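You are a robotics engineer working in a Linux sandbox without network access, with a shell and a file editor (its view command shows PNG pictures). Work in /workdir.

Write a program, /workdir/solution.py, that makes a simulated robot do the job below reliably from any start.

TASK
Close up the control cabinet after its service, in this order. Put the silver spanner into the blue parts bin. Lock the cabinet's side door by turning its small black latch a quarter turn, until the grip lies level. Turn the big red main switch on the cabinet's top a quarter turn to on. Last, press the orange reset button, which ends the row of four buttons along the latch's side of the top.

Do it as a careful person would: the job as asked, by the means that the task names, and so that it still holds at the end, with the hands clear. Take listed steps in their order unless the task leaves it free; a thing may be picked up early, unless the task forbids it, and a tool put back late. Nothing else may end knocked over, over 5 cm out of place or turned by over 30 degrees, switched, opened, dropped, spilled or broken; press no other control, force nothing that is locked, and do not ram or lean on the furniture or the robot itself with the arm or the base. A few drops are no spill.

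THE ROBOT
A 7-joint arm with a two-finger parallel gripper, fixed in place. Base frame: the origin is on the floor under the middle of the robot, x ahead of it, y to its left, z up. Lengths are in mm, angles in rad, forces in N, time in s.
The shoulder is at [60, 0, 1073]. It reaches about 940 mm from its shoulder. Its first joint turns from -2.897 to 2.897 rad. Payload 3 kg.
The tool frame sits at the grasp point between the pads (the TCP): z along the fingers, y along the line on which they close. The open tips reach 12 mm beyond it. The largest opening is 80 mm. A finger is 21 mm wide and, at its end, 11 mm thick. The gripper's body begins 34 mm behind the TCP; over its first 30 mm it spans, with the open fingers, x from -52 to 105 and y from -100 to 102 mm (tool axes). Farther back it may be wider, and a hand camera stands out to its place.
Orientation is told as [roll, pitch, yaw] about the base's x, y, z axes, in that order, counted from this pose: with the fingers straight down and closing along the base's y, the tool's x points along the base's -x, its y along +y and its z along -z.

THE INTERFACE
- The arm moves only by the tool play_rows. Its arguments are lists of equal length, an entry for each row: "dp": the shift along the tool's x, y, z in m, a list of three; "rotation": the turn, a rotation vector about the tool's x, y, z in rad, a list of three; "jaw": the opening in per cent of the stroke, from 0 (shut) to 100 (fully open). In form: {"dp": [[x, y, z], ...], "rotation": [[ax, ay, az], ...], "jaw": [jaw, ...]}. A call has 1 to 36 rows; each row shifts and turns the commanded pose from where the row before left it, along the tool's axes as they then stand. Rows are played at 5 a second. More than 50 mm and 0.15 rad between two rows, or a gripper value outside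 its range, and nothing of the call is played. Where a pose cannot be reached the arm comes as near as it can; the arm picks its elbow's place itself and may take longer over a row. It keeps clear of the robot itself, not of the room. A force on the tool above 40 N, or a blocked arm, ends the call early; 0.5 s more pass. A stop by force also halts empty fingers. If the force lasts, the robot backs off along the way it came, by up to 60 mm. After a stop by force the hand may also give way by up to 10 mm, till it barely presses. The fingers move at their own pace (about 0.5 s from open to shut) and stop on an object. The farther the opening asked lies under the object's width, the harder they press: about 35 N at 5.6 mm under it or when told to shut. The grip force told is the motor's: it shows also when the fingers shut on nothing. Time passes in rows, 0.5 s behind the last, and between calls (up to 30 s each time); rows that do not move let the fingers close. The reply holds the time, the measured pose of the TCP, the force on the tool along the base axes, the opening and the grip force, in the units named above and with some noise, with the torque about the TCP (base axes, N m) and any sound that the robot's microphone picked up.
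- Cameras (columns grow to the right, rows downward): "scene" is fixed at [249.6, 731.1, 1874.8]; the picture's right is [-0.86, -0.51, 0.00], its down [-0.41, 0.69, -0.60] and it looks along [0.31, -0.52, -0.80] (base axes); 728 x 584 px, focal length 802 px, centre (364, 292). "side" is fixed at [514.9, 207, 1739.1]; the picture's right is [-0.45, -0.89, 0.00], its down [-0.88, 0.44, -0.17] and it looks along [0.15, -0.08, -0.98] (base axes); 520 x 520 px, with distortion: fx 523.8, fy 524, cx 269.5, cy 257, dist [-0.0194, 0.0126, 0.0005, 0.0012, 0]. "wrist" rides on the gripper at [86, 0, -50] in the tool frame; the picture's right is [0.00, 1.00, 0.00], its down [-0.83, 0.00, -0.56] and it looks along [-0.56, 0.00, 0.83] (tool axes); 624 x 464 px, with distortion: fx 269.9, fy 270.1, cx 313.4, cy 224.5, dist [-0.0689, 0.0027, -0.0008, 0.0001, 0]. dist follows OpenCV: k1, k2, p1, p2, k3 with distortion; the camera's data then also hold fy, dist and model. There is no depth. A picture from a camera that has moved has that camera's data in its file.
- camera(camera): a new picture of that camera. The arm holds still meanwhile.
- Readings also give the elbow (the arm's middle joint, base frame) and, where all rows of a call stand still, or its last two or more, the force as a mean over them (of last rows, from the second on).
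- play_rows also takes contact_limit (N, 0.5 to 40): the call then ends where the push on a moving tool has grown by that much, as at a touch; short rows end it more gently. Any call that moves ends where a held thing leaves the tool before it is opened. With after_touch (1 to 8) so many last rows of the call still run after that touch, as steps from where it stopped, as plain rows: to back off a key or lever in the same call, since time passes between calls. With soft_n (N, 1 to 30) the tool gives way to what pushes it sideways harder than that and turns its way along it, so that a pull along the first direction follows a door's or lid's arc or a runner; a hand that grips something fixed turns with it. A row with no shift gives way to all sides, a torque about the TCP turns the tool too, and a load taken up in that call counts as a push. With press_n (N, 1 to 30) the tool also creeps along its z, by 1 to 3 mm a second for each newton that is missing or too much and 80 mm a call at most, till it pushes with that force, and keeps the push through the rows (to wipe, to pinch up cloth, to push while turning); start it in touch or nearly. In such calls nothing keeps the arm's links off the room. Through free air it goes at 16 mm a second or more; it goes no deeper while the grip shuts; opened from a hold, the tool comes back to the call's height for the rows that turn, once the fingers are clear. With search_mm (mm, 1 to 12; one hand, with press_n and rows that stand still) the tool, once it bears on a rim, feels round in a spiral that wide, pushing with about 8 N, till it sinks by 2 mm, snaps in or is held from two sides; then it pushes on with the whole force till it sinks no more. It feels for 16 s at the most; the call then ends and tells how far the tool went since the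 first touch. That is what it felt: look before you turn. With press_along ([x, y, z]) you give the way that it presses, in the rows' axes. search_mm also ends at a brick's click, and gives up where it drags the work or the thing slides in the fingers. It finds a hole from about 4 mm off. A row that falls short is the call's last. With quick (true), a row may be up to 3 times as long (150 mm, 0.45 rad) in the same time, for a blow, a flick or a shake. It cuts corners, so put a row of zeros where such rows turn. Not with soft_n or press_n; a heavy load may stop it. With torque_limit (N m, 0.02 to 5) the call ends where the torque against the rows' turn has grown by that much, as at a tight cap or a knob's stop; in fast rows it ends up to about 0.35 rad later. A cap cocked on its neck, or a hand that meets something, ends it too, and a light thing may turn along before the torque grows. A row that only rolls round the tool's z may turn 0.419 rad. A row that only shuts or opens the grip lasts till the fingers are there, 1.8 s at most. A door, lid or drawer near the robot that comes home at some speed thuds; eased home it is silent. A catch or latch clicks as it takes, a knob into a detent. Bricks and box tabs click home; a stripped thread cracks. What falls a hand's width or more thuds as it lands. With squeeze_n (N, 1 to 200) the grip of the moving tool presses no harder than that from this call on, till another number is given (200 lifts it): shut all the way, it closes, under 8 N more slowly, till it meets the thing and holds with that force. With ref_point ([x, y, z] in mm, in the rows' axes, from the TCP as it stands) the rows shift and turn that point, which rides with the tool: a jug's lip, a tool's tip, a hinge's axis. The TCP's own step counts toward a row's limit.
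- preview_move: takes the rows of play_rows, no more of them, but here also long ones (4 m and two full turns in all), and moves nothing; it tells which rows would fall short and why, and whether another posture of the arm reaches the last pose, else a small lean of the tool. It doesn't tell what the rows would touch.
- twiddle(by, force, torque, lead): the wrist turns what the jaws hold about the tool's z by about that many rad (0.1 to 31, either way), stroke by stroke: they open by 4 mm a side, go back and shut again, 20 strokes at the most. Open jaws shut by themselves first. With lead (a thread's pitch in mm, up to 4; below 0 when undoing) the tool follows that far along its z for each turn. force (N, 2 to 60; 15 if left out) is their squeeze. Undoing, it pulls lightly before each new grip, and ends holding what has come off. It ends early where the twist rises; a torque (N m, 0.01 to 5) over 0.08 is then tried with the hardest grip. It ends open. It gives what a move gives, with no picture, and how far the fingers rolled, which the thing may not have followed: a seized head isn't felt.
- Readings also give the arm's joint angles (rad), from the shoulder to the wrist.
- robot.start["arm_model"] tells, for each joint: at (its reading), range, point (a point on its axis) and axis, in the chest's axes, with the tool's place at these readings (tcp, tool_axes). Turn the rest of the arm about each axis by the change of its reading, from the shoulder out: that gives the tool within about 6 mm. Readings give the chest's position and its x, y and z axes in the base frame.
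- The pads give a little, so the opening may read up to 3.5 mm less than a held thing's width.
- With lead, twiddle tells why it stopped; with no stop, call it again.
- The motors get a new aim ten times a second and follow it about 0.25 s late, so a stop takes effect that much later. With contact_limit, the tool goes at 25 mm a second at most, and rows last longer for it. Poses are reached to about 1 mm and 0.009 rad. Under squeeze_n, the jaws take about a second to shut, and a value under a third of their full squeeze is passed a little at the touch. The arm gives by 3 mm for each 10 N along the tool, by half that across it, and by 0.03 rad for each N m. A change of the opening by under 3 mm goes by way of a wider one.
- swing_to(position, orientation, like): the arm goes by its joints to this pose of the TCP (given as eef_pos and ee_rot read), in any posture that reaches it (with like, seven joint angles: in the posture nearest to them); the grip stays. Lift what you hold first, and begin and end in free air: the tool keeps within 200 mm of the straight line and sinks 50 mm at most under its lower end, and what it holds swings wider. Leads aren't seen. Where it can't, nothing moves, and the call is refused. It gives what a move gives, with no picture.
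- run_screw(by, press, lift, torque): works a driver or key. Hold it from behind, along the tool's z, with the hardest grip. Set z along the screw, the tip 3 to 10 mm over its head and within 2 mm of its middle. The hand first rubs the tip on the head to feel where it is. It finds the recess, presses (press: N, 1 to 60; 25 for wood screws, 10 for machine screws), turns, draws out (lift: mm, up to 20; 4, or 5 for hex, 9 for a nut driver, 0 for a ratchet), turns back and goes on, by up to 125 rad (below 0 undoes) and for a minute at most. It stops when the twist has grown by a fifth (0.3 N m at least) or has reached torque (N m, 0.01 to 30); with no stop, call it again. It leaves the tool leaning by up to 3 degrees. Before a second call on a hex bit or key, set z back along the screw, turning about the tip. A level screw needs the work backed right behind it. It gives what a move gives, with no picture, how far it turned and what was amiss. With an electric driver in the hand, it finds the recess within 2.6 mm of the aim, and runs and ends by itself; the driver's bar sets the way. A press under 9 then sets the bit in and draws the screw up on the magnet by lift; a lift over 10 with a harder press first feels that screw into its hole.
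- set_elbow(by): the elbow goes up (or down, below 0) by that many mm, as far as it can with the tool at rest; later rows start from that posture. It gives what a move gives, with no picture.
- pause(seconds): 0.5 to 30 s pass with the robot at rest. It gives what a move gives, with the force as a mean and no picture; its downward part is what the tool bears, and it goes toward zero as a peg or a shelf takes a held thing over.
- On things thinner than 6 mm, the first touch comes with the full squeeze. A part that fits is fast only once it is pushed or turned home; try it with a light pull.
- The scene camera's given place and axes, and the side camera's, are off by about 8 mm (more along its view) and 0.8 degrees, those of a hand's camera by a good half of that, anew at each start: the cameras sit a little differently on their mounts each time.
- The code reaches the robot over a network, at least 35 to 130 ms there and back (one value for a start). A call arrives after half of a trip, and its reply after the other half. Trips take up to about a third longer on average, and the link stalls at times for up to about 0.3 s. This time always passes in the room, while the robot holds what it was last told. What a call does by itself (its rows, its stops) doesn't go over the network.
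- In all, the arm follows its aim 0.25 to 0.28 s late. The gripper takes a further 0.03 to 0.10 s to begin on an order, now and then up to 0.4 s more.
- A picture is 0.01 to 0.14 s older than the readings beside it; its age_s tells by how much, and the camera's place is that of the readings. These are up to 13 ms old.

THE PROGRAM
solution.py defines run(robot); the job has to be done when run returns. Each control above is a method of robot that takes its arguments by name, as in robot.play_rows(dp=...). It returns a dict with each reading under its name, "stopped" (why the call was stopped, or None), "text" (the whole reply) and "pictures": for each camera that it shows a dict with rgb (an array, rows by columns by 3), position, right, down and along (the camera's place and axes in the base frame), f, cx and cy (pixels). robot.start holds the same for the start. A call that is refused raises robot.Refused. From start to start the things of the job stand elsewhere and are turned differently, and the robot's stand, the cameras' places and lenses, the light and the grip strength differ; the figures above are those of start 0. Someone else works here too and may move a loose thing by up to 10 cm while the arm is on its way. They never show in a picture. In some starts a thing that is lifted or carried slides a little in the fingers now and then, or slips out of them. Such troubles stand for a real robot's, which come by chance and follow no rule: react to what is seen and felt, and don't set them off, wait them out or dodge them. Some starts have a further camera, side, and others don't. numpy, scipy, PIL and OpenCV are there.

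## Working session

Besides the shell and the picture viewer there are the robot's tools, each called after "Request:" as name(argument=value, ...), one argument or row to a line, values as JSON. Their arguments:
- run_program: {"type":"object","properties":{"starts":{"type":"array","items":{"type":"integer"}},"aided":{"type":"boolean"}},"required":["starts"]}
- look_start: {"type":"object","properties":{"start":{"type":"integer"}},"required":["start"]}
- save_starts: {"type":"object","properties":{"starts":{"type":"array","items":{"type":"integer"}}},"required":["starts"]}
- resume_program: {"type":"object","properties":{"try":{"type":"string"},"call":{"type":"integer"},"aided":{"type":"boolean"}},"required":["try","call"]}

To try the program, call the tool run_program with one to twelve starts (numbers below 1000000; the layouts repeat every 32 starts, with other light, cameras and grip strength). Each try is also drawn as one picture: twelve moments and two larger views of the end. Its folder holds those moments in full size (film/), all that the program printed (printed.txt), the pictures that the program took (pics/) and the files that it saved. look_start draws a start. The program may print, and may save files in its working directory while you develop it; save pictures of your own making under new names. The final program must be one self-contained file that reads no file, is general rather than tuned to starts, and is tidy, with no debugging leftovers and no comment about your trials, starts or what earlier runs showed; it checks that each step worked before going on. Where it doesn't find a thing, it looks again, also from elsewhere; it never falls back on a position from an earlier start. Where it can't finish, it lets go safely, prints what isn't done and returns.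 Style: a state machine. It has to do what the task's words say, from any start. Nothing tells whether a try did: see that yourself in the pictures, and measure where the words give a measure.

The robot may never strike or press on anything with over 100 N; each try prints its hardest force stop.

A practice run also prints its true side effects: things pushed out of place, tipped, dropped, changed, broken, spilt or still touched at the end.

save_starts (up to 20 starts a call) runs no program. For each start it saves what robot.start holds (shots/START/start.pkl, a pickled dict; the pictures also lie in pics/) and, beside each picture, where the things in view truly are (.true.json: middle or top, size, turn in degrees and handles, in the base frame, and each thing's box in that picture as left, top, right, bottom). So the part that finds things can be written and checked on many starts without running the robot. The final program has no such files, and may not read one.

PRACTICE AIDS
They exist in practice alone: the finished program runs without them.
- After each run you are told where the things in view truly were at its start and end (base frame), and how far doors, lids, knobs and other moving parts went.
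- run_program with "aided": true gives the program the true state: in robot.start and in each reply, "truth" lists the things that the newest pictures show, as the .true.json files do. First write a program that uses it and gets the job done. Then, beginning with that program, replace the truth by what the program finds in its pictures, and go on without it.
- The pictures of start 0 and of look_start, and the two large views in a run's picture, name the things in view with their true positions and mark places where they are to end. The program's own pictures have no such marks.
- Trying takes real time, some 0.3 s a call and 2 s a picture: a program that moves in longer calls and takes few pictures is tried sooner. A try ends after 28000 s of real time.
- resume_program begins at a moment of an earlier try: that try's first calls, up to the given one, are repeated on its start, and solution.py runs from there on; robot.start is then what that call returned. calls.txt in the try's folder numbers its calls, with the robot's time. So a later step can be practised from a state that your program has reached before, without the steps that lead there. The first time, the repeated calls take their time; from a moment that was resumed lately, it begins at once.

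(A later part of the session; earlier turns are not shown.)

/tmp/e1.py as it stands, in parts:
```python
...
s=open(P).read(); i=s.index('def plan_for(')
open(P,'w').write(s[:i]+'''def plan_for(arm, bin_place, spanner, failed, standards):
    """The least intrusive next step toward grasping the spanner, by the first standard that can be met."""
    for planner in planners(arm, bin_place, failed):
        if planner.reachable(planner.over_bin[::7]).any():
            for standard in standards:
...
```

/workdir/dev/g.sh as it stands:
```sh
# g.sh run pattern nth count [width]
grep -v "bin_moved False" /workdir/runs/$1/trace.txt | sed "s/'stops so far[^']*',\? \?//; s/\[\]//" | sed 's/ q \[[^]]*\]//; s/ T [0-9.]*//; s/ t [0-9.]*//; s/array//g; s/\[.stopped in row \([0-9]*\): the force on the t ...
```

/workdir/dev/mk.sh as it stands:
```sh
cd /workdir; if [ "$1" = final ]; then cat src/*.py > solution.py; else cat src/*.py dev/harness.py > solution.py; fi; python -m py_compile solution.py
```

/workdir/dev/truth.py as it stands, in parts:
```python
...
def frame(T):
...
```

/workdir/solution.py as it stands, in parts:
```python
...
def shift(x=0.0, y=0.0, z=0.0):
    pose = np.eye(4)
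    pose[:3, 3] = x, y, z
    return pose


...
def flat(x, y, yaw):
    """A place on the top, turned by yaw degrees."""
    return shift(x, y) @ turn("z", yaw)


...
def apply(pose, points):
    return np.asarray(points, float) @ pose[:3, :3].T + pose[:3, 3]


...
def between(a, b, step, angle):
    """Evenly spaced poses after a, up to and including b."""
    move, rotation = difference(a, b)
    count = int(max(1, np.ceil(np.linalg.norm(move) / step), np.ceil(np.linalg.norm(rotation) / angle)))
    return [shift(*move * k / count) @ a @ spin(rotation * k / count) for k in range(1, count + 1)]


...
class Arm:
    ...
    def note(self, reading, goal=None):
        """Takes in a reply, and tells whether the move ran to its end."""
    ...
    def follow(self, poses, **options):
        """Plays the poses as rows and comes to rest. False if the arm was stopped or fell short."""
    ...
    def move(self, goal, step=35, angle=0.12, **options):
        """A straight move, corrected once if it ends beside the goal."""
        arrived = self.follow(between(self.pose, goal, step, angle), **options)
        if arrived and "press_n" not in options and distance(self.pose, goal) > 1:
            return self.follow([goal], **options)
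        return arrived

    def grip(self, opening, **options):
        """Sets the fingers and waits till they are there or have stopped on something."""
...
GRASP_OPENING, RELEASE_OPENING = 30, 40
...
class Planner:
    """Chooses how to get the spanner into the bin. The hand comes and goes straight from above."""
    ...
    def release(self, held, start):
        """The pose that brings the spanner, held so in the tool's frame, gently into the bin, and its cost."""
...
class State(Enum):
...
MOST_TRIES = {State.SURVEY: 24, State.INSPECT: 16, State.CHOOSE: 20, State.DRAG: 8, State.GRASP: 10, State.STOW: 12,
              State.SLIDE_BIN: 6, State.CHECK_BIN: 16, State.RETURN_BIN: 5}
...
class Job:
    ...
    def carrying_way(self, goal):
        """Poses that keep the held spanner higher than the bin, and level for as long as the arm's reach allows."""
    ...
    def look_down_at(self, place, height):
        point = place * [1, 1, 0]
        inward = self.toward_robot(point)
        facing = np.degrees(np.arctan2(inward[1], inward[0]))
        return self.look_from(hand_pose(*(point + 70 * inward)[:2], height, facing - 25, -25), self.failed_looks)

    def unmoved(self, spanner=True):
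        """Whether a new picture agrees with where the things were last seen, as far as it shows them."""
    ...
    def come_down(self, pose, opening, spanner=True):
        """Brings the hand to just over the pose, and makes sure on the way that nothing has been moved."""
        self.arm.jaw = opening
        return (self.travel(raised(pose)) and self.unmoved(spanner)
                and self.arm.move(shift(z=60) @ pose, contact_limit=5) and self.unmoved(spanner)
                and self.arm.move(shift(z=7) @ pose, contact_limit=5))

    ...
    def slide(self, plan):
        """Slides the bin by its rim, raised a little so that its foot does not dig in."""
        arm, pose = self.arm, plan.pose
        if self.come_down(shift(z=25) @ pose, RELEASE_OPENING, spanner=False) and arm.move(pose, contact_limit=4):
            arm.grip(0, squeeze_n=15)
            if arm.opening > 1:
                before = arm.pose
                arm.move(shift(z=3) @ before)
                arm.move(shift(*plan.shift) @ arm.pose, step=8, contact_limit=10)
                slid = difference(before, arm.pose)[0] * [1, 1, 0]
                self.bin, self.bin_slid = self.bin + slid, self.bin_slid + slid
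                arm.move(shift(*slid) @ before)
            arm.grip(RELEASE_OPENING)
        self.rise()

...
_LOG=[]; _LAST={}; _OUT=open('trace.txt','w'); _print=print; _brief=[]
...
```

Request:
run_program(
  starts=[0,1,2,5,7,9,10,11,14,15,20,27],
  aided=true,
)

```text
start 0: the program ran to its end; ended at 187 s after 98 calls; force stops 0; side effects: none; picture: runs/028_start0/film.png
truly, at the start (base frame, mm): spanner middle [819.0, 150.0, 734.0], turned 117.0 degrees; parts bin middle [915.0, 245.0, 792.0], turned -135.0 degrees; cabinet latch middle [498.0, 122.0, 602.0], turned to 0.0 degrees (shut 0.0, open 90.0); main switch middle [623.0, 35.0, 753.0], turned to 0.0 degrees (shut 0.0, open 90.0); reset button middle [530.0, 75.0, 743.0], slid to -0.0 (shut 0.0, open 4.0); belt stop button middle [561.0, 106.0, 738.0], slid to -0.0 (shut 0.0, open 4.0); vacuum on button middle [665.0, -59.0, 743.0], slid to -0.0 (shut 0.0, open 4.0)
truly, at the end (base frame, mm): spanner middle [930.0, 221.0, 738.0], turned 149.0 degrees; parts bin middle [915.0, 245.0, 792.0], turned -135.0 degrees; cabinet latch middle [496.0, 121.0, 600.0], turned to 89.8 degrees (shut 0.0, open 90.0); main switch middle [624.0, 33.0, 753.0], turned to 90.0 degrees (shut 0.0, open 90.0); reset button middle [530.0, 75.0, 743.0], slid to -0.0 (shut 0.0, open 4.0); belt stop button middle [561.0, 106.0, 738.0], slid to -0.0 (shut 0.0, open 4.0); belt back button middle [597.0, 142.0, 738.0], slid to -0.0 (shut 0.0, open 4.0); belt start button middle [632.0, 177.0, 738.0], slid to -0.0 (shut 0.0, open 4.0); vacuum on button middle [665.0, -59.0, 743.0], slid to -0.0 (shut 0.0, open 4.0); vacuum off button middle [696.0, -28.0, 738.0], slid to -0.0 (shut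 0.0, open 4.0); lift down button middle [731.0, 7.0, 738.0], slid to -0.0 (shut 0.0, open 4.0); lift up button middle [766.0, 43.0, 738.0], slid to -0.0 (shut 0.0, open 4.0); control pendant middle [529.0, -52.0, 602.0], turned -45.0 degrees; emergency stop middle [585.0, -168.0, 613.0], slid to 0.0 (shut 0.0, open 7.0)
truly, parts that move: cabinet latch turns from 0 (shut) to 90 (open) degrees: 0 at the start, 0 to 89.8 on the way, 89.8 at the end; main switch turns from 0 (shut) to 90 (open) degrees: 0 at the start, 0 to 90 on the way, 90 at the end; reset button slides from 0 (shut) to 4 (open) mm: -0 at the start, -0 to 2.9 on the way, -0 at the end; belt stop button slides from 0 (shut) to 4 (open) mm: -0 at the start, -0 to -0 on the way, -0 at the end; vacuum on button slides from 0 (shut) to 4 (open) mm: -0 at the start, -0 to -0 on the way, -0 at the end; vacuum off button slides from 0 (shut) to 4 (open) mm: -0 at the start, -0 to -0 on the way, -0 at the end; lift down button slides from 0 (shut) to 4 (open) mm: -0 at the start, -0 to -0 on the way, -0 at the end; belt back button slides from 0 (shut) to 4 (open) mm: -0 at the start, -0 to -0 on the way, -0 at the end
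.. DRAG [ner63] SURVEY CHOOSE GRASP STOW [ner120] CHECK_BIN ..ok

start 1: the program ran to its end; ended at 201 s after 101 calls; force stops 0; side effects: none; picture: runs/028_start1/film.png
truly, at the start (base frame, mm): spanner middle [606.0, 444.0, 734.0], turned -179.0 degrees; parts bin middle [661.0, 650.0, 792.0], turned -177.0 degrees; cabinet latch middle [516.0, 188.0, 602.0], turned to 0.0 degrees (shut 0.0, open 90.0); main switch middle [666.0, 215.0, 753.0], turned to 0.0 degrees (shut 0.0, open 90.0); reset button middle [572.0, 178.0, 743.0], slid to -0.0 (shut 0.0, open 4.0)
truly, at the end (base frame, mm): spanner middle [641.0, 663.0, 738.0], turned 117.0 degrees; parts bin middle [662.0, 651.0, 792.0], turned -177.0 degrees; cabinet latch middle [516.0, 186.0, 600.0], turned to 89.8 degrees (shut 0.0, open 90.0); main switch middle [668.0, 215.0, 753.0], turned to 90.0 degrees (shut 0.0, open 90.0); reset button middle [572.0, 178.0, 743.0], slid to -0.0 (shut 0.0, open 4.0); belt stop button middle [572.0, 222.0, 738.0], slid to -0.0 (shut 0.0, open 4.0); belt back button middle [572.0, 272.0, 738.0], slid to -0.0 (shut 0.0, open 4.0); belt start button middle [572.0, 322.0, 738.0], slid to -0.0 (shut 0.0, open 4.0); vacuum on button middle [762.0, 178.0, 743.0], slid to -0.0 (shut 0.0, open 4.0); vacuum off button middle [762.0, 222.0, 738.0], slid to -0.0 (shut 0.0, open 4.0); lift down button middle [762.0, 272.0, 738.0], slid to -0.0 (shut 0.0, open 4.0); lift up button middle [762.0, 322.0, 738.0], slid to -0.0 (shut 0.0, open 4.0); control pendant middle [661.0, 88.0, 602.0], turned 0.0 degrees; emergency stop middle [783.0, 44.0, 613.0], slid to 0.0 (shut 0.0, open 7.0)
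truly, parts that move: cabinet latch turns from 0 (shut) to 90 (open) degrees: 0 at the start, 0 to 89.8 on the way, 89.8 at the end; main switch turns from 0 (shut) to 90 (open) degrees: 0 at the start, 0 to 90 on the way, 90 at the end; reset button slides from 0 (shut) to 4 (open) mm: -0 at the start, -0 to 2.7 on the way, -0 at the end; vacuum off button slides from 0 (shut) to 4 (open) mm: -0 at the start, -0 to -0 on the way, -0 at the end; belt stop button slides from 0 (shut) to 4 (open) mm: -0 at the start, -0 to -0 on the way, -0 at the end; vacuum on button slides from 0 (shut) to 4 (open) mm: -0 at the start, -0 to -0 on the way, -0 at the end; lift down button slides from 0 (shut) to 4 (open) mm: -0 at the start, -0 to -0 on the way, -0 at the end; belt back button slides from 0 (shut) to 4 (open) mm: -0 at the start, -0 to -0 on the way, -0 at the end
.. DRAG [ner48] SURVEY CHOOSE GRASP STOW [ner123] CHECK_BIN ..ok

start 2: the program ran to its end; ended at 211 s after 105 calls; force stops 0; side effects: none; picture: runs/028_start2/film.png
truly, at the start (base frame, mm): spanner middle [743.0, 59.0, 734.0], turned 165.0 degrees; parts bin middle [899.0, 169.0, 792.0], turned 32.0 degrees; cabinet latch middle [498.0, -19.0, 602.0], turned to 0.0 degrees (shut 0.0, open 90.0); main switch middle [623.0, -107.0, 753.0], turned to 0.0 degrees (shut 0.0, open 90.0); reset button middle [530.0, -66.0, 743.0], slid to -0.0 (shut 0.0, open 4.0); belt stop button middle [561.0, -35.0, 738.0], slid to -0.0 (shut 0.0, open 4.0); belt back button middle [597.0, 0.0, 738.0], slid to -0.0 (shut 0.0, open 4.0); belt start button middle [632.0, 36.0, 738.0], slid to -0.0 (shut 0.0, open 4.0)
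truly, at the end (base frame, mm): spanner middle [908.0, 177.0, 738.0], turned 137.0 degrees; parts bin middle [899.0, 169.0, 792.0], turned 32.0 degrees; cabinet latch middle [496.0, -21.0, 600.0], turned to 89.8 degrees (shut 0.0, open 90.0); main switch middle [624.0, -108.0, 753.0], turned to 90.0 degrees (shut 0.0, open 90.0); reset button middle [530.0, -66.0, 743.0], slid to -0.0 (shut 0.0, open 4.0); belt stop button middle [561.0, -35.0, 738.0], slid to -0.0 (shut 0.0, open 4.0); belt back button middle [597.0, 0.0, 738.0], slid to -0.0 (shut 0.0, open 4.0); belt start button middle [632.0, 36.0, 738.0], slid to -0.0 (shut 0.0, open 4.0); vacuum on button middle [665.0, -201.0, 743.0], slid to -0.0 (shut 0.0, open 4.0); vacuum off button middle [696.0, -169.0, 738.0], slid to -0.0 (shut 0.0, open 4.0); lift down button middle [731.0, -134.0, 738.0], slid to -0.0 (shut 0.0, open 4.0); lift up button middle [767.0, -99.0, 738.0], slid to -0.0 (shut 0.0, open 4.0); control pendant middle [529.0, -193.0, 602.0], turned -45.0 degrees; emergency stop middle [585.0, -310.0, 613.0], slid to 0.0 (shut 0.0, open 7.0)
truly, parts that move: cabinet latch turns from 0 (shut) to 90 (open) degrees: 0 at the start, 0 to 89.8 on the way, 89.8 at the end; main switch turns from 0 (shut) to 90 (open) degrees: 0 at the start, 0 to 90 on the way, 90 at the end; reset button slides from 0 (shut) to 4 (open) mm: -0 at the start, -0 to 2.9 on the way, -0 at the end; belt stop button slides from 0 (shut) to 4 (open) mm: -0 at the start, -0 to -0 on the way, -0 at the end; belt back button slides from 0 (shut) to 4 (open) mm: -0 at the start, -0 to -0 on the way, -0 at the end; belt start button slides from 0 (shut) to 4 (open) mm: -0 at the start, -0 to -0 on the way, -0 at the end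; vacuum off button slides from 0 (shut) to 4 (open) mm: -0 at the start, -0 to -0 on the way, -0 at the end; vacuum on button slides from 0 (shut) to 4 (open) mm: -0 at the start, -0 to -0 on the way, -0 at the end
.. GRASP STOW CHECK_BIN SURVEY CHOOSE GRASP STOW [ner109] CHECK_BIN ..ok

start 5: the program ran to its end; ended at 264 s after 142 calls; force stops 0; side effects: none; picture: runs/028_start5/film.png
truly, at the start (base frame, mm): spanner middle [323.0, 710.0, 734.0], turned 0.0 degrees; parts bin middle [334.0, 885.0, 792.0], turned -54.0 degrees; cabinet latch middle [216.0, 488.0, 602.0], turned to 0.0 degrees (shut 0.0, open 90.0); main switch middle [366.0, 515.0, 753.0], turned to 0.0 degrees (shut 0.0, open 90.0); reset button middle [272.0, 478.0, 743.0], slid to -0.0 (shut 0.0, open 4.0)
truly, at the end (base frame, mm): spanner middle [354.0, 901.0, 738.0], turned 52.0 degrees; parts bin middle [335.0, 885.0, 792.0], turned -54.0 degrees; cabinet latch middle [216.0, 486.0, 600.0], turned to 90.0 degrees (shut 0.0, open 90.0); main switch middle [368.0, 515.0, 753.0], turned to 90.0 degrees (shut 0.0, open 90.0); reset button middle [272.0, 478.0, 743.0], slid to -0.0 (shut 0.0, open 4.0); belt stop button middle [272.0, 522.0, 738.0], slid to -0.0 (shut 0.0, open 4.0); belt back button middle [272.0, 572.0, 738.0], slid to -0.0 (shut 0.0, open 4.0); belt start button middle [272.0, 622.0, 738.0], slid to -0.0 (shut 0.0, open 4.0); vacuum on button middle [462.0, 478.0, 743.0], slid to -0.0 (shut 0.0, open 4.0); vacuum off button middle [462.0, 522.0, 738.0], slid to -0.0 (shut 0.0, open 4.0); lift down button middle [462.0, 572.0, 738.0], slid to -0.0 (shut 0.0, open 4.0); lift up button middle [462.0, 622.0, 738.0], slid to -0.0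 (shut 0.0, open 4.0); control pendant middle [361.0, 388.0, 602.0], turned 0.0 degrees; pendant power button middle [483.0, 366.0, 667.0], slid to -0.0 (shut 0.0, open 3.0); emergency stop middle [483.0, 344.0, 613.0], slid to 0.0 (shut 0.0, open 7.0)
truly, parts that move: cabinet latch turns from 0 (shut) to 90 (open) degrees: 0 at the start, 0 to 90 on the way, 90 at the end; main switch turns from 0 (shut) to 90 (open) degrees: 0 at the start, 0 to 90 on the way, 90 at the end; reset button slides from 0 (shut) to 4 (open) mm: -0 at the start, -0 to 2.6 on the way, -0 at the end; vacuum off button slides from 0 (shut) to 4 (open) mm: -0 at the start, -0 to -0 on the way, -0 at the end; vacuum on button slides from 0 (shut) to 4 (open) mm: -0 at the start, -0 to -0 on the way, -0 at the end; lift down button slides from 0 (shut) to 4 (open) mm: -0 at the start, -0 to -0 on the way, -0 at the end; belt stop button slides from 0 (shut) to 4 (open) mm: -0 at the start, -0 to -0 on the way, -0 at the end; belt back button slides from 0 (shut) to 4 (open) mm: -0 at the start, -0 to -0 on the way, -0 at the end
.. DRAG [ner41] SURVEY CHOOSE GRASP STOW CHECK_BIN SURVEY CHOOSE GRASP STOW [ner127] CHECK_BIN ..ok

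start 7: the program ran to its end; ended at 204 s after 109 calls; force stops 0; side effects: none; picture: runs/028_start7/film.png
truly, at the start (base frame, mm): spanner middle [800.0, 27.0, 734.0], turned -54.0 degrees; parts bin middle [873.0, 171.0, 792.0], turned 34.0 degrees; cabinet latch middle [498.0, -19.0, 602.0], turned to -0.0 degrees (shut 0.0, open 90.0); main switch middle [623.0, -107.0, 753.0], turned to 0.0 degrees (shut 0.0, open 90.0); reset button middle [530.0, -66.0, 743.0], slid to -0.0 (shut 0.0, open 4.0); belt stop button middle [561.0, -35.0, 738.0], slid to -0.0 (shut 0.0, open 4.0); belt back button middle [597.0, 0.0, 738.0], slid to -0.0 (shut 0.0, open 4.0); vacuum on button middle [665.0, -201.0, 743.0], slid to -0.0 (shut 0.0, open 4.0); belt start button middle [632.0, 36.0, 738.0], slid to -0.0 (shut 0.0, open 4.0); vacuum off button middle [696.0, -169.0, 738.0], slid to -0.0 (shut 0.0, open 4.0); lift down button middle [731.0, -134.0, 738.0], slid to -0.0 (shut 0.0, open 4.0)
truly, at the end (base frame, mm): spanner middle [876.0, 169.0, 738.0], turned -40.0 degrees; parts bin middle [872.0, 171.0, 793.0], turned 34.0 degrees; cabinet latch middle [496.0, -21.0, 600.0], turned to 90.0 degrees (shut 0.0, open 90.0); main switch middle [624.0, -108.0, 753.0], turned to 90.0 degrees (shut 0.0, open 90.0); reset button middle [530.0, -66.0, 743.0], slid to -0.0 (shut 0.0, open 4.0); belt stop button middle [561.0, -35.0, 738.0], slid to -0.0 (shut 0.0, open 4.0); belt back button middle [597.0, 0.0, 738.0], slid to -0.0 (shut 0.0, open 4.0); belt start button middle [632.0, 36.0, 738.0], slid to -0.0 (shut 0.0, open 4.0); vacuum on button middle [665.0, -201.0, 743.0], slid to -0.0 (shut 0.0, open 4.0); vacuum off button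 middle [696.0, -169.0, 738.0], slid to -0.0 (shut 0.0, open 4.0); lift down button middle [731.0, -134.0, 738.0], slid to -0.0 (shut 0.0, open 4.0); lift up button middle [767.0, -99.0, 738.0], slid to -0.0 (shut 0.0, open 4.0); control pendant middle [529.0, -193.0, 602.0], turned -45.0 degrees; emergency stop middle [585.0, -310.0, 613.0], slid to 0.0 (shut 0.0, open 7.0)
truly, parts that move: cabinet latch turns from 0 (shut) to 90 (open) degrees: -0 at the start, -0 to 90 on the way, 90 at the end; main switch turns from 0 (shut) to 90 (open) degrees: 0 at the start, 0 to 90 on the way, 90 at the end; reset button slides from 0 (shut) to 4 (open) mm: -0 at the start, -0 to 2.9 on the way, -0 at the end; belt stop button slides from 0 (shut) to 4 (open) mm: -0 at the start, -0 to -0 on the way, -0 at the end; belt back button slides from 0 (shut) to 4 (open) mm: -0 at the start, -0 to -0 on the way, -0 at the end; vacuum on button slides from 0 (shut) to 4 (open) mm: -0 at the start, -0 to -0 on the way, -0 at the end; belt start button slides from 0 (shut) to 4 (open) mm: -0 at the start, -0 to -0 on the way, -0 at the end; vacuum off button slides from 0 (shut) to 4 (open) mm: -0 at the start, -0 to -0 on the way, -0 at the end
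.. DRAG [ner47] SURVEY CHOOSE GRASP STOW [ner95] CHECK_BIN ..ok

start 9: the program ran to its end; ended at 252 s after 134 calls; force stops 0; side effects: none; picture: runs/028_start9/film.png
truly, at the start (base frame, mm): spanner middle [620.0, 426.0, 734.0], turned 0.0 degrees; parts bin middle [647.0, 532.0, 792.0], turned -89.0 degrees; cabinet latch middle [466.0, 238.0, 602.0], turned to 0.0 degrees (shut 0.0, open 90.0); main switch middle [616.0, 265.0, 753.0], turned to 0.0 degrees (shut 0.0, open 90.0); reset button middle [522.0, 228.0, 743.0], slid to -0.0 (shut 0.0, open 4.0); belt stop button middle [522.0, 272.0, 738.0], slid to -0.0 (shut 0.0, open 4.0); belt back button middle [522.0, 322.0, 738.0], slid to -0.0 (shut 0.0, open 4.0); belt start button middle [522.0, 372.0, 738.0], slid to -0.0 (shut 0.0, open 4.0)
truly, at the end (base frame, mm): spanner middle [662.0, 540.0, 738.0], turned 14.0 degrees; parts bin middle [646.0, 534.0, 792.0], turned -90.0 degrees; cabinet latch middle [466.0, 236.0, 600.0], turned to 89.8 degrees (shut 0.0, open 90.0); main switch middle [618.0, 265.0, 753.0], turned to 90.0 degrees (shut 0.0, open 90.0); reset button middle [522.0, 228.0, 743.0], slid to -0.0 (shut 0.0, open 4.0); belt stop button middle [522.0, 272.0, 738.0], slid to -0.0 (shut 0.0, open 4.0); belt back button middle [522.0, 322.0, 738.0], slid to -0.0 (shut 0.0, open 4.0); belt start button middle [522.0, 372.0, 738.0], slid to -0.0 (shut 0.0, open 4.0); vacuum on button middle [712.0, 228.0, 743.0], slid to -0.0 (shut 0.0, open 4.0); vacuum off button middle [712.0, 272.0, 738.0], slid to -0.0 (shut 0.0, open 4.0); lift down button middle [712.0, 322.0, 738.0], slid to -0.0 (shut 0.0, open 4.0); lift up button middle [712.0, 372.0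, 738.0], slid to -0.0 (shut 0.0, open 4.0); control pendant middle [611.0, 138.0, 602.0], turned 0.0 degrees; pendant power button middle [733.0, 116.0, 667.0], slid to -0.0 (shut 0.0, open 3.0); emergency stop middle [733.0, 94.0, 613.0], slid to 0.0 (shut 0.0, open 7.0)
truly, parts that move: cabinet latch turns from 0 (shut) to 90 (open) degrees: 0 at the start, 0 to 89.8 on the way, 89.8 at the end; main switch turns from 0 (shut) to 90 (open) degrees: 0 at the start, 0 to 90 on the way, 90 at the end; reset button slides from 0 (shut) to 4 (open) mm: -0 at the start, -0 to 2.8 on the way, -0 at the end; belt stop button slides from 0 (shut) to 4 (open) mm: -0 at the start, -0 to -0 on the way, -0 at the end; belt back button slides from 0 (shut) to 4 (open) mm: -0 at the start, -0 to -0 on the way, -0 at the end; belt start button slides from 0 (shut) to 4 (open) mm: -0 at the start, -0 to -0 on the way, -0 at the end; vacuum off button slides from 0 (shut) to 4 (open) mm: -0 at the start, -0 to -0 on the way, -0 at the end; vacuum on button slides from 0 (shut) to 4 (open) mm: -0 at the start, -0 to -0 on the way, -0 at the end
.. SLIDE_BIN [bin89] SURVEY CHOOSE GRASP STOW [ner102] CHECK_BIN RETURN_BIN [ner89] [bin90] CHECK_BIN ..ok

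start 10: the program ran to its end; ended at 146 s after 77 calls; force stops 0; side effects: none; picture: runs/028_start10/film.png
truly, at the start (base frame, mm): spanner middle [750.0, -51.0, 734.0], turned -9.0 degrees; parts bin middle [915.0, 33.0, 792.0], turned -135.0 degrees; cabinet latch middle [498.0, -90.0, 602.0], turned to 0.0 degrees (shut 0.0, open 90.0); main switch middle [623.0, -177.0, 753.0], turned to 0.0 degrees (shut 0.0, open 90.0); reset button middle [530.0, -137.0, 743.0], slid to -0.0 (shut 0.0, open 4.0)
truly, at the end (base frame, mm): spanner middle [921.0, 32.0, 738.0], turned 139.0 degrees; parts bin middle [915.0, 33.0, 792.0], turned -135.0 degrees; cabinet latch middle [496.0, -91.0, 600.0], turned to 89.8 degrees (shut 0.0, open 90.0); main switch middle [624.0, -179.0, 753.0], turned to 90.0 degrees (shut 0.0, open 90.0); reset button middle [530.0, -137.0, 743.0], slid to -0.0 (shut 0.0, open 4.0); belt stop button middle [561.0, -106.0, 738.0], slid to -0.0 (shut 0.0, open 4.0); belt back button middle [597.0, -70.0, 738.0], slid to -0.0 (shut 0.0, open 4.0); belt start button middle [632.0, -35.0, 738.0], slid to -0.0 (shut 0.0, open 4.0); vacuum on button middle [665.0, -271.0, 743.0], slid to -0.0 (shut 0.0, open 4.0); vacuum off button middle [696.0, -240.0, 738.0], slid to -0.0 (shut 0.0, open 4.0); lift down button middle [731.0, -205.0, 738.0], slid to -0.0 (shut 0.0, open 4.0); lift up button middle [767.0, -169.0, 738.0], slid to -0.0 (shut 0.0, open 4.0); control pendant middle [529.0, -264.0, 602.0], turned -45.0 degrees; pendant power button middle [600.0, -366.0, 667.0], slid to -0.0 (shut 0.0, open 3.0); emergency stop middle [585.0, -381.0, 613.0], slid to 0.0 (shut 0.0, open 7.0)
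truly, parts that move: cabinet latch turns from 0 (shut) to 90 (open) degrees: 0 at the start, 0 to 89.8 on the way, 89.8 at the end; main switch turns from 0 (shut) to 90 (open) degrees: 0 at the start, 0 to 90 on the way, 90 at the end; reset button slides from 0 (shut) to 4 (open) mm: -0 at the start, -0 to 2.9 on the way, -0 at the end; belt stop button slides from 0 (shut) to 4 (open) mm: -0 at the start, -0 to -0 on the way, -0 at the end; vacuum off button slides from 0 (shut) to 4 (open) mm: -0 at the start, -0 to -0 on the way, -0 at the end; vacuum on button slides from 0 (shut) to 4 (open) mm: -0 at the start, -0 to -0 on the way, -0 at the end; belt back button slides from 0 (shut) to 4 (open) mm: -0 at the start, -0 to -0 on the way, -0 at the end; lift down button slides from 0 (shut) to 4 (open) mm: -0 at the start, -0 to -0 on the way, -0 at the end
.. GRASP STOW [ner102] CHECK_BIN ..ok

start 11: the program ran to its end; ended at 142 s after 78 calls; force stops 0; side effects: none; picture: runs/028_start11/film.png
truly, at the start (base frame, mm): spanner middle [784.0, -68.0, 734.0], turned -50.0 degrees; parts bin middle [928.0, 65.0, 792.0], turned -143.0 degrees; cabinet latch middle [498.0, -90.0, 602.0], turned to 0.0 degrees (shut 0.0, open 90.0); main switch middle [623.0, -177.0, 753.0], turned to 0.0 degrees (shut 0.0, open 90.0); reset button middle [530.0, -137.0, 743.0], slid to -0.0 (shut 0.0, open 4.0)
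truly, at the end (base frame, mm): spanner middle [949.0, 49.0, 738.0], turned -38.0 degrees; parts bin middle [928.0, 65.0, 792.0], turned -143.0 degrees; cabinet latch middle [496.0, -92.0, 600.0], turned to 89.9 degrees (shut 0.0, open 90.0); main switch middle [624.0, -179.0, 753.0], turned to 90.0 degrees (shut 0.0, open 90.0); reset button middle [530.0, -137.0, 743.0], slid to -0.0 (shut 0.0, open 4.0); belt stop button middle [561.0, -106.0, 738.0], slid to -0.0 (shut 0.0, open 4.0); belt back button middle [597.0, -71.0, 738.0], slid to -0.0 (shut 0.0, open 4.0); belt start button middle [632.0, -35.0, 738.0], slid to -0.0 (shut 0.0, open 4.0); vacuum on button middle [665.0, -272.0, 743.0], slid to -0.0 (shut 0.0, open 4.0); vacuum off button middle [696.0, -240.0, 738.0], slid to -0.0 (shut 0.0, open 4.0); lift down button middle [731.0, -205.0, 738.0], slid to -0.0 (shut 0.0, open 4.0); lift up button middle [767.0, -170.0, 738.0], slid to -0.0 (shut 0.0, open 4.0); control pendant middle [529.0, -264.0, 602.0], turned -45.0 degrees; emergency stop middle [585.0, -381.0, 613.0], slid to 0.0 (shut 0.0, open 7.0)
truly, parts that move: cabinet latch turns from 0 (shut) to 90 (open) degrees: 0 at the start, 0 to 89.9 on the way, 89.9 at the end; main switch turns from 0 (shut) to 90 (open) degrees: 0 at the start, 0 to 90 on the way, 90 at the end; reset button slides from 0 (shut) to 4 (open) mm: -0 at the start, -0 to 2.9 on the way, -0 at the end; vacuum off button slides from 0 (shut) to 4 (open) mm: -0 at the start, -0 to -0 on the way, -0 at the end; vacuum on button slides from 0 (shut) to 4 (open) mm: -0 at the start, -0 to -0 on the way, -0 at the end; lift down button slides from 0 (shut) to 4 (open) mm: -0 at the start, -0 to -0 on the way, -0 at the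 end; belt stop button slides from 0 (shut) to 4 (open) mm: -0 at the start, -0 to -0 on the way, -0 at the end; belt back button slides from 0 (shut) to 4 (open) mm: -0 at the start, -0 to -0 on the way, -0 at the end
.. GRASP STOW [ner108] CHECK_BIN ..ok

start 14: the program ran to its end; ended at 253 s after 129 calls; force stops 0; side effects: none; picture: runs/028_start14/film.png
truly, at the start (base frame, mm): spanner middle [754.0, 160.0, 734.0], turned -45.0 degrees; parts bin middle [916.0, 241.0, 792.0], turned -57.0 degrees; cabinet latch middle [533.0, 157.0, 602.0], turned to 0.0 degrees (shut 0.0, open 90.0); main switch middle [658.0, 70.0, 753.0], turned to 0.0 degrees (shut 0.0, open 90.0); reset button middle [566.0, 111.0, 743.0], slid to -0.0 (shut 0.0, open 4.0)
truly, at the end (base frame, mm): spanner middle [926.0, 301.0, 738.0], turned -149.0 degrees; parts bin middle [904.0, 292.0, 792.0], turned -58.0 degrees; cabinet latch middle [531.0, 156.0, 600.0], turned to 89.9 degrees (shut 0.0, open 90.0); main switch middle [660.0, 69.0, 753.0], turned to 90.0 degrees (shut 0.0, open 90.0); reset button middle [566.0, 111.0, 743.0], slid to -0.0 (shut 0.0, open 4.0); belt stop button middle [597.0, 142.0, 738.0], slid to -0.0 (shut 0.0, open 4.0); belt back button middle [632.0, 177.0, 738.0], slid to -0.0 (shut 0.0, open 4.0); belt start button middle [667.0, 212.0, 738.0], slid to -0.0 (shut 0.0, open 4.0); vacuum on button middle [700.0, -24.0, 743.0], slid to -0.0 (shut 0.0, open 4.0); vacuum off button middle [731.0, 7.0, 738.0], slid to -0.0 (shut 0.0, open 4.0); lift down button middle [766.0, 43.0, 738.0], slid to -0.0 (shut 0.0, open 4.0); lift up button middle [802.0, 78.0, 738.0], slid to -0.0 (shut 0.0, open 4.0); control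 pendant middle [565.0, -16.0, 602.0], turned -45.0 degrees; pendant power button middle [635.0, -118.0, 667.0], slid to -0.0 (shut 0.0, open 3.0); emergency stop middle [620.0, -133.0, 613.0], slid to 0.0 (shut 0.0, open 7.0)
truly, parts that move: cabinet latch turns from 0 (shut) to 90 (open) degrees: 0 at the start, 0 to 89.9 on the way, 89.9 at the end; main switch turns from 0 (shut) to 90 (open) degrees: 0 at the start, 0 to 90 on the way, 90 at the end; reset button slides from 0 (shut) to 4 (open) mm: -0 at the start, -0 to 3.1 on the way, -0 at the end; belt stop button slides from 0 (shut) to 4 (open) mm: -0 at the start, -0 to -0 on the way, -0 at the end; vacuum off button slides from 0 (shut) to 4 (open) mm: -0 at the start, -0 to -0 on the way, -0 at the end; belt back button slides from 0 (shut) to 4 (open) mm: -0 at the start, -0 to -0 on the way, -0 at the end; vacuum on button slides from 0 (shut) to 4 (open) mm: -0 at the start, -0 to -0 on the way, -0 at the end; lift down button slides from 0 (shut) to 4 (open) mm: -0 at the start, -0 to -0 on the way, -0 at the end
.. SLIDE_BIN [bin52] SURVEY CHOOSE DRAG [ner91] SURVEY CHOOSE GRASP STOW CHECK_BIN ..ok

start 15: the program ran to its end; ended at 148 s after 77 calls; force stops 0; side effects: none; picture: runs/028_start15/film.png
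truly, at the start (base frame, mm): spanner middle [615.0, 499.0, 734.0], turned 51.0 degrees; parts bin middle [570.0, 700.0, 792.0], turned -90.0 degrees; cabinet latch middle [416.0, 288.0, 602.0], turned to 0.0 degrees (shut 0.0, open 90.0); main switch middle [566.0, 315.0, 753.0], turned to 0.0 degrees (shut 0.0, open 90.0); reset button middle [472.0, 278.0, 743.0], slid to -0.0 (shut 0.0, open 4.0); belt stop button middle [472.0, 322.0, 738.0], slid to -0.0 (shut 0.0, open 4.0); belt back button middle [472.0, 372.0, 738.0], slid to -0.0 (shut 0.0, open 4.0)
truly, at the end (base frame, mm): spanner middle [580.0, 709.0, 738.0], turned -162.0 degrees; parts bin middle [570.0, 700.0, 792.0], turned -90.0 degrees; cabinet latch middle [416.0, 286.0, 600.0], turned to 89.7 degrees (shut 0.0, open 90.0); main switch middle [568.0, 315.0, 753.0], turned to 90.0 degrees (shut 0.0, open 90.0); reset button middle [472.0, 278.0, 743.0], slid to -0.0 (shut 0.0, open 4.0); belt stop button middle [472.0, 322.0, 738.0], slid to -0.0 (shut 0.0, open 4.0); belt back button middle [472.0, 372.0, 738.0], slid to -0.0 (shut 0.0, open 4.0); belt start button middle [472.0, 422.0, 738.0], slid to -0.0 (shut 0.0, open 4.0); vacuum on button middle [662.0, 278.0, 743.0], slid to -0.0 (shut 0.0, open 4.0); vacuum off button middle [662.0, 322.0, 738.0], slid to -0.0 (shut 0.0, open 4.0); lift down button middle [662.0, 372.0, 738.0], slid to -0.0 (shut 0.0, open 4.0); lift up button middle [662.0, 422.0, 738.0], slid to -0.0 (shut 0.0, open 4.0); control pendant middle [561.0, 188.0, 602.0], turned 0.0 degrees; emergency stop middle [683.0, 144.0, 613.0], slid to 0.0 (shut 0.0, open 7.0)
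truly, parts that move: cabinet latch turns from 0 (shut) to 90 (open) degrees: 0 at the start, 0 to 89.7 on the way, 89.7 at the end; main switch turns from 0 (shut) to 90 (open) degrees: 0 at the start, 0 to 90 on the way, 90 at the end; reset button slides from 0 (shut) to 4 (open) mm: -0 at the start, -0 to 2.9 on the way, -0 at the end; belt stop button slides from 0 (shut) to 4 (open) mm: -0 at the start, -0 to -0 on the way, -0 at the end; belt back button slides from 0 (shut) to 4 (open) mm: -0 at the start, -0 to -0 on the way, -0 at the end; vacuum off button slides from 0 (shut) to 4 (open) mm: -0 at the start, -0 to -0 on the way, -0 at the end; vacuum on button slides from 0 (shut) to 4 (open) mm: -0 at the start, -0 to -0 on the way, -0 at the end; lift down button slides from 0 (shut) to 4 (open) mm: -0 at the start, -0 to -0 on the way, -0 at the end
.. GRASP STOW [ner113] CHECK_BIN ..ok

start 20: the program ran to its end; ended at 339 s after 189 calls; force stops 0; side effects: none; picture: runs/028_start20/film.png
truly, at the start (base frame, mm): spanner middle [723.0, -82.0, 734.0], turned -45.0 degrees; parts bin middle [885.0, 36.0, 792.0], turned 135.0 degrees; cabinet latch middle [498.0, -90.0, 602.0], turned to 0.0 degrees (shut 0.0, open 90.0); main switch middle [623.0, -177.0, 753.0], turned to 0.0 degrees (shut 0.0, open 90.0); reset button middle [530.0, -137.0, 743.0], slid to -0.0 (shut 0.0, open 4.0); belt start button middle [632.0, -35.0, 738.0], slid to -0.0 (shut 0.0, open 4.0); belt back button middle [597.0, -70.0, 738.0], slid to -0.0 (shut 0.0, open 4.0)
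truly, at the end (base frame, mm): spanner middle [827.0, 95.0, 738.0], turned 32.0 degrees; parts bin middle [822.0, 89.0, 792.0], turned 135.0 degrees; cabinet latch middle [496.0, -91.0, 600.0], turned to 90.0 degrees (shut 0.0, open 90.0); main switch middle [624.0, -179.0, 753.0], turned to 90.0 degrees (shut 0.0, open 90.0); reset button middle [530.0, -137.0, 743.0], slid to -0.0 (shut 0.0, open 4.0); belt stop button middle [561.0, -106.0, 738.0], slid to -0.0 (shut 0.0, open 4.0); belt back button middle [597.0, -70.0, 738.0], slid to -0.0 (shut 0.0, open 4.0); belt start button middle [632.0, -35.0, 738.0], slid to -0.0 (shut 0.0, open 4.0); vacuum on button middle [665.0, -271.0, 743.0], slid to -0.0 (shut 0.0, open 4.0); vacuum off button middle [696.0, -240.0, 738.0], slid to -0.0 (shut 0.0, open 4.0); lift down button middle [731.0, -205.0, 738.0], slid to -0.0 (shut 0.0, open 4.0); lift up button middle [767.0, -169.0, 738.0], slid to -0.0 (shut 0.0, open 4.0); control pendant middle [529.0, -264.0, 602.0], turned -45.0 degrees; pendant power button middle [600.0, -366.0, 667.0], slid to -0.0 (shut 0.0, open 3.0); emergency stop middle [585.0, -381.0, 613.0], slid to 0.0 (shut 0.0, open 7.0)
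truly, parts that move: cabinet latch turns from 0 (shut) to 90 (open) degrees: 0 at the start, 0 to 90 on the way, 90 at the end; main switch turns from 0 (shut) to 90 (open) degrees: 0 at the start, 0 to 90 on the way, 90 at the end; reset button slides from 0 (shut) to 4 (open) mm: -0 at the start, -0 to 2.9 on the way, -0 at the end; belt start button slides from 0 (shut) to 4 (open) mm: -0 at the start, -0 to -0 on the way, -0 at the end; belt back button slides from 0 (shut) to 4 (open) mm: -0 at the start, -0 to -0 on the way, -0 at the end; belt stop button slides from 0 (shut) to 4 (open) mm: -0 at the start, -0 to -0 on the way, -0 at the end; vacuum on button slides from 0 (shut) to 4 (open) mm: -0 at the start, -0 to -0 on the way, -0 at the end; vacuum off button slides from 0 (shut) to 4 (open) mm: -0 at the start, -0 to -0 on the way, -0 at the end
.. DRAG [ner46] SURVEY CHOOSE SLIDE_BIN [bin80] SURVEY CHOOSE SLIDE_BIN [bin73] SURVEY CHOOSE GRASP STOW [ner95] CHECK_BIN RETURN_BIN [ner76] [bin76] CHECK_BIN ..ok

start 27: the program ran to its end; ended at 261 s after 144 calls; force stops 0; side effects: none; picture: runs/028_start27/film.png
truly, at the start (base frame, mm): spanner middle [194.0, 824.0, 734.0], turned 57.0 degrees; parts bin middle [14.0, 927.0, 792.0], turned -134.0 degrees; cabinet latch middle [232.0, 568.0, 602.0], turned to 0.0 degrees (shut 0.0, open 90.0); main switch middle [319.0, 694.0, 753.0], turned to 0.0 degrees (shut 0.0, open 90.0); reset button middle [279.0, 601.0, 743.0], slid to -0.0 (shut 0.0, open 4.0)
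truly, at the end (base frame, mm): spanner middle [-34.0, 986.0, 738.0], turned -65.0 degrees; parts bin middle [-25.0, 983.0, 792.0], turned -134.0 degrees; cabinet latch middle [233.0, 567.0, 600.0], turned to 89.8 degrees (shut 0.0, open 90.0); main switch middle [320.0, 695.0, 753.0], turned to 90.0 degrees (shut 0.0, open 90.0); reset button middle [279.0, 601.0, 743.0], slid to -0.0 (shut 0.0, open 4.0); belt stop button middle [248.0, 632.0, 738.0], slid to -0.0 (shut 0.0, open 4.0); belt back button middle [212.0, 667.0, 738.0], slid to -0.0 (shut 0.0, open 4.0); belt start button middle [177.0, 703.0, 738.0], slid to -0.0 (shut 0.0, open 4.0); vacuum on button middle [413.0, 735.0, 743.0], slid to -0.0 (shut 0.0, open 4.0); vacuum off button middle [382.0, 766.0, 738.0], slid to -0.0 (shut 0.0, open 4.0); lift down button middle [347.0, 802.0, 738.0], slid to -0.0 (shut 0.0, open 4.0); lift up button middle [311.0, 837.0, 738.0], slid to -0.0 (shut 0.0, open 4.0); control pendant middle [406.0, 600.0, 602.0], turned 45.0 degrees; emergency stop middle [522.0, 656.0, 613.0], slid to 0.0 (shut 0.0, open 7.0)
truly, parts that move: cabinet latch turns from 0 (shut) to 90 (open) degrees: 0 at the start, 0 to 89.8 on the way, 89.8 at the end; main switch turns from 0 (shut) to 90 (open) degrees: 0 at the start, 0 to 90 on the way, 90 at the end; reset button slides from 0 (shut) to 4 (open) mm: -0 at the start, -0 to 4 on the way, -0 at the end; vacuum off button slides from 0 (shut) to 4 (open) mm: -0 at the start, -0 to -0 on the way, -0 at the end; belt stop button slides from 0 (shut) to 4 (open) mm: -0 at the start, -0 to -0 on the way, -0 at the end; lift down button slides from 0 (shut) to 4 (open) mm: -0 at the start, -0 to -0 on the way, -0 at the end; vacuum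 on button slides from 0 (shut) to 4 (open) mm: -0 at the start, -0 to -0 on the way, -0 at the end; belt back button slides from 0 (shut) to 4 (open) mm: -0 at the start, -0 to -0 on the way, -0 at the end
.. SLIDE_BIN [bin68] SURVEY CHOOSE GRASP STOW CHECK_BIN SURVEY CHOOSE GRASP STOW [ner164] CHECK_BIN ..ok
```

```bash
cd /workdir && for s in 14 20 27; do echo == $s; sh dev/g.sh 028_start$s ^CHOOSE 1 400 200 | grep "plan_for\|cl.: 10\|MOVED parts\|bin_moved" | grep -v "^ play_ 2[01] " | cut -c1-150 | head -9; done; for s in 2 5 27 14; do echo == $s;  sh dev/g.sh 028_start$s ^STOW 1 4 210; done; grep -c "bin_moved True" runs/028*/trace.txt | tr '\n' ' '
```

```text
== 14
 plan_for ('SLIDE_BIN', ([-28.94, 235.2 , 113. ]), ([ 0.04, 0.17, -0.98]), ([-120, 75, 0]))
 play_ 3 {'cl': 5} [-28.9 235.1 142.5] F [-0.1, 0.1, 0.0] open 40.0 MOVED parts bin [-12. 51. 0.]
 plan_for ('DRAG', ([-34.16, 136.84, 19.64]), ([ 0.12, 0.12, -0.98]), ([-80, 50, 0]))
 plan_for ('GRASP', ([-98.97, 181.1 , 15.94]), ([ 0.64, -0.03, -0.77]), None)
== 20
 plan_for ('DRAG', ([-51.99, 138.98, 18. ]), ([ 0., 0., -1.]), ([-40, 30, 0]))
 plan_for ('SLIDE_BIN', ([-38.34, 305.82, 113. ]), ([ 0., 0., -1.]), ([45, 0, 0]))
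 play_ 3 {'cl': 5} [-39.5 305.9 144.8] F [0.2, -0.2, 0.0] open 40.0 MOVED parts bin [-60. 53. 0.]
 plan_for ('SLIDE_BIN', ([-117.06, 332.46, 113. ]), ([ 0., 0., -1.]), ([ 0, 75, 0]))
 play_ 11 {'cl': 10} [-117.8 406. 114.9] F [0.4, -0.6, 0.0] open 3.2 G 14.3 MOVED parts bin [51. 52. 0.]
 plan_for ('GRASP', ([-33. , 165.9 , 13.64]), ([-0.17, 0.01, -0.98]), None)
 play_ 11 {'cl': 10} [-118.4 330.6 115.7] F [-2.5, 0.6, 1.8] open 2.7 G 13.7 MOVED spanner [-54. -54. 0.] MOVED parts bin [-54. -54. 0.]
== 27
 plan_for ('SLIDE_BIN', ([-122.85, 295.82, 113. ]), ([-0. , 0.34, -0.94]), ([ 0, 30, 0]))
 play_ 3 {'cl': 5} [-121.5 296. 146.4] F [1.0, 0.1, -0.1] open 40.0 MOVED parts bin [-39. 56. 0.]
 plan_for ('GRASP', ([ 2.06, 180.43, 14.87]), ([ 0.34, 0.07, -0.94]), None)
 plan_for ('GRASP', ([ 6.94, 176.57, 14.87]), ([ 0.34, 0.07, -0.94]), None)
== 2
STOW
 play_ 23 [-35.1 202.7 155.3] F [-0.5, 0.1, 0.3] open 0.0 G 33.3 ['stopped in row 8: the held thing left the tool] inhand [ 1. 2. 150.] vs [3. 0. 9.] tilt 1 vs 0
CHECK_BIN
 play_ 4 [-35.5 203.1 214.9] F [0.2, 0.6, -0.6] open 40.2 
== 5
STOW
 play_ 25 [-10.5 182.5 167. ] F [-0.1, 0.0, 0.6] open 0.1 G 16.8 ['stopped in row 10: the held thing left the tool] inhand [ 21. 21. 162.] vs [-7. 0. 10.] tilt 1 vs 1
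CHECK_BIN
 play_ 3 [ -9.5 181.3 212.3] F [-0.3, 0.2, -0.6] open 39.9 
== 27
STOW
 play_ 35 [ 2.1 178. 154.1] F [-0.3, 0.1, 2.3] open 0.0 ['stopped in row 8: the held thing left the tool] inhand [-49. 1. 142.] vs [ 1. -3. 12.] tilt 1 vs 0
CHECK_BIN
 play_ 4 [ 2.1 176.6 215.4] F [0.4, 0.3, -0.1] open 40.2 
== 14
STOW
 play_ 34 [ 6.6 294.1 255.7] F [-0.2, 0.5, -0.6] open 12.3 G 21.3 inhand [ 9. -1. 27.] vs [ 8. 0. 22.] tilt 65 vs 60
 pic 23 ('spanner', ([ 8., 295., 227., -100., 65.])) ('parts bin', ([ 16., 332., 62., -13., 0.]))
 play_ 5 {'cl': 4} [ 7.1 294.4 138.5] F [-0.3, 0.7, 0.0] open 0.2 ['stopped in row 4: the held thing left the tool] inhand [-14. -4. 143.] vs [ 8. 0. 22.] tilt 1 vs 60
runs/028_start0/trace.txt:0 runs/028_start1/trace.txt:0 runs/028_start10/trace.txt:0 runs/028_start11/trace.txt:0 runs/028_start14/trace.txt:0 runs/028_start15/trace.txt:0 runs/028_start2/trace.txt:0 runs/028_start20/trace.txt:0 runs/028_start27/trace.txt:0 runs/028_start5/trace.txt:0 runs/028_start7/trace.txt:0 runs/028_start9/trace.txt:0 
```

```bash
cd /workdir && cat dev/x_chaos.py; grep -h "left the tool" runs/02[2-58]_*/trace.txt | sed 's/.*play_ \([0-9]*\).*row \([0-9]*\): the held.*inhand \(\[[^]]*\]\).*tilt \([0-9]*\) vs.*/\1 row \2 \3 tilt \4/' | cut -c1-80
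```

```text
MOST_TRIES.update({k:v+6 for k,v in MOST_TRIES.items()})
class Job(Job):
    drops=0
    def stow(s):
        if s.drops>=3: return super().stow()
        s.drops+=1; arm=s.arm; rng=np.random.default_rng(int(arm.reading['time_s']*10)); R=Relief(s.bin,8); g=arm.pose
        for k in range(200):
            p=shift(*rng.uniform(-25,25,2),rng.uniform(45,130))@g@turn('x',rng.choice([-1,1])*rng.uniform(20,60)*(1-k/200))
            way=np.array(between(raised(g,p[2,3]),p,10,.1))
            if R.room(way,HAND_POINTS).min()>5 and arm.posture(p) is not None and on_top(p[:3,3],45): break
        else: p=shift(z=50)@g
        arm.move(raised(g,p[2,3])); arm.move(p); s.held=s.spanner=None; arm.grip(40); s.rise()
        return State.CHECK_BIN
    def survey(s):
        T={t['name']:t for t in s.robot.r.camera(camera='scene')['truth']}
        if 'spanner' in T and s.drops: t=T['spanner']; _brief.append(f"<{apply(np.linalg.inv(s.arm.frame),t['centre']).round()} {t['tilt']}>")
        return super().survey()
    def reach_latch(s): return State.DONE
4 row 4 [-31.  -0.  91.] tilt 1
5 row 5 [-565.   43.  541.] tilt 31
36 row 30 [-82. -26. 124.] tilt 36
26 row 15 [  1.  62. 166.] tilt 1
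27 row 8 [ -0.  -7. 140.] tilt 1
26 row 4 [-32.  -0.  46.] tilt 1
26 row 10 [-39.   7. 161.] tilt 1
34 row 8 [-54.  -3. 131.] tilt 1
3 row 1 [ 45.  92. 168.] tilt 1
5 row 4 [-14.  -4. 143.] tilt 1
23 row 8 [  1.   2. 150.] tilt 1
35 row 8 [-49.   1. 142.] tilt 1
25 row 10 [ 21.  21. 162.] tilt 1
```

```bash
cd /workdir && cat > dev/e3.py <<'E'
import sys; sys.path.insert(0,'dev'); from ed import *
sub(J,'''        if self.come_down(shift(z=25) @ pose, RELEASE_OPENING, spanner=False) and arm.move(pose, contact_limit=4):
''','''        if (self.come_down(shift(z=25) @ pose, RELEASE_OPENING, spanner=False) and arm.move(pose, contact_limit=4)
                and self.unmoved(spanner=False)):
''')
E
python dev/e3.py; cat > dev/x_drop.py <<'E'

MOST_TRIES.update({k:v+6 for k,v in MOST_TRIES.items()})
class Job(Job):
    def stow(s):
        arm=s.arm; rng=np.random.default_rng(int(arm.reading['time_s']*10))
        goal=Planner(arm,s.bin,10).release(s.held,arm.pose)[0]
        if goal is None: goal=Planner(arm,s.bin,5).release(s.held,arm.pose)[0]
        way=s.carrying_way(shift(z=40)@goal)
        lo=0.15+0.2*(s.tries[State.STOW]-1); u=rng.uniform(lo,lo+0.3); k=int(len(way)*u)
        ps=[p for a,b in zip([arm.pose,*way],way[:k+1]) for p in between(a,b,25,.14)]
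        arm.follow(ps); s.held=s.spanner=None; arm.grip(40); arm.note(s.robot.pause(seconds=1.5))
        v=s.look_down_at(s.bin,270); s.look_down_at(s.bin,330)
        T={t['name']:t for t in s.robot.r.camera(camera='scene')['truth']}; T.update(_LOG[-1]['truth']); t=T.get('spanner')
        if t is None: _brief.append(f'<u{u:.2f} unseen>'); return State.DONE
        c=apply(np.linalg.inv(arm.frame@flat(*s.bin)),t['centre'])
        _brief.append(f"<u{u:.2f} {c.round()} tilt {t['tilt']}>")
        return State.SURVEY if c[2]<6 and c[2]>-3 and s.tries[State.STOW]<4 else State.DONE
E
sh dev/mk.sh && cat dev/x_drop.py >> solution.py && python -m py_compile solution.py
```

```text
(no output)
```

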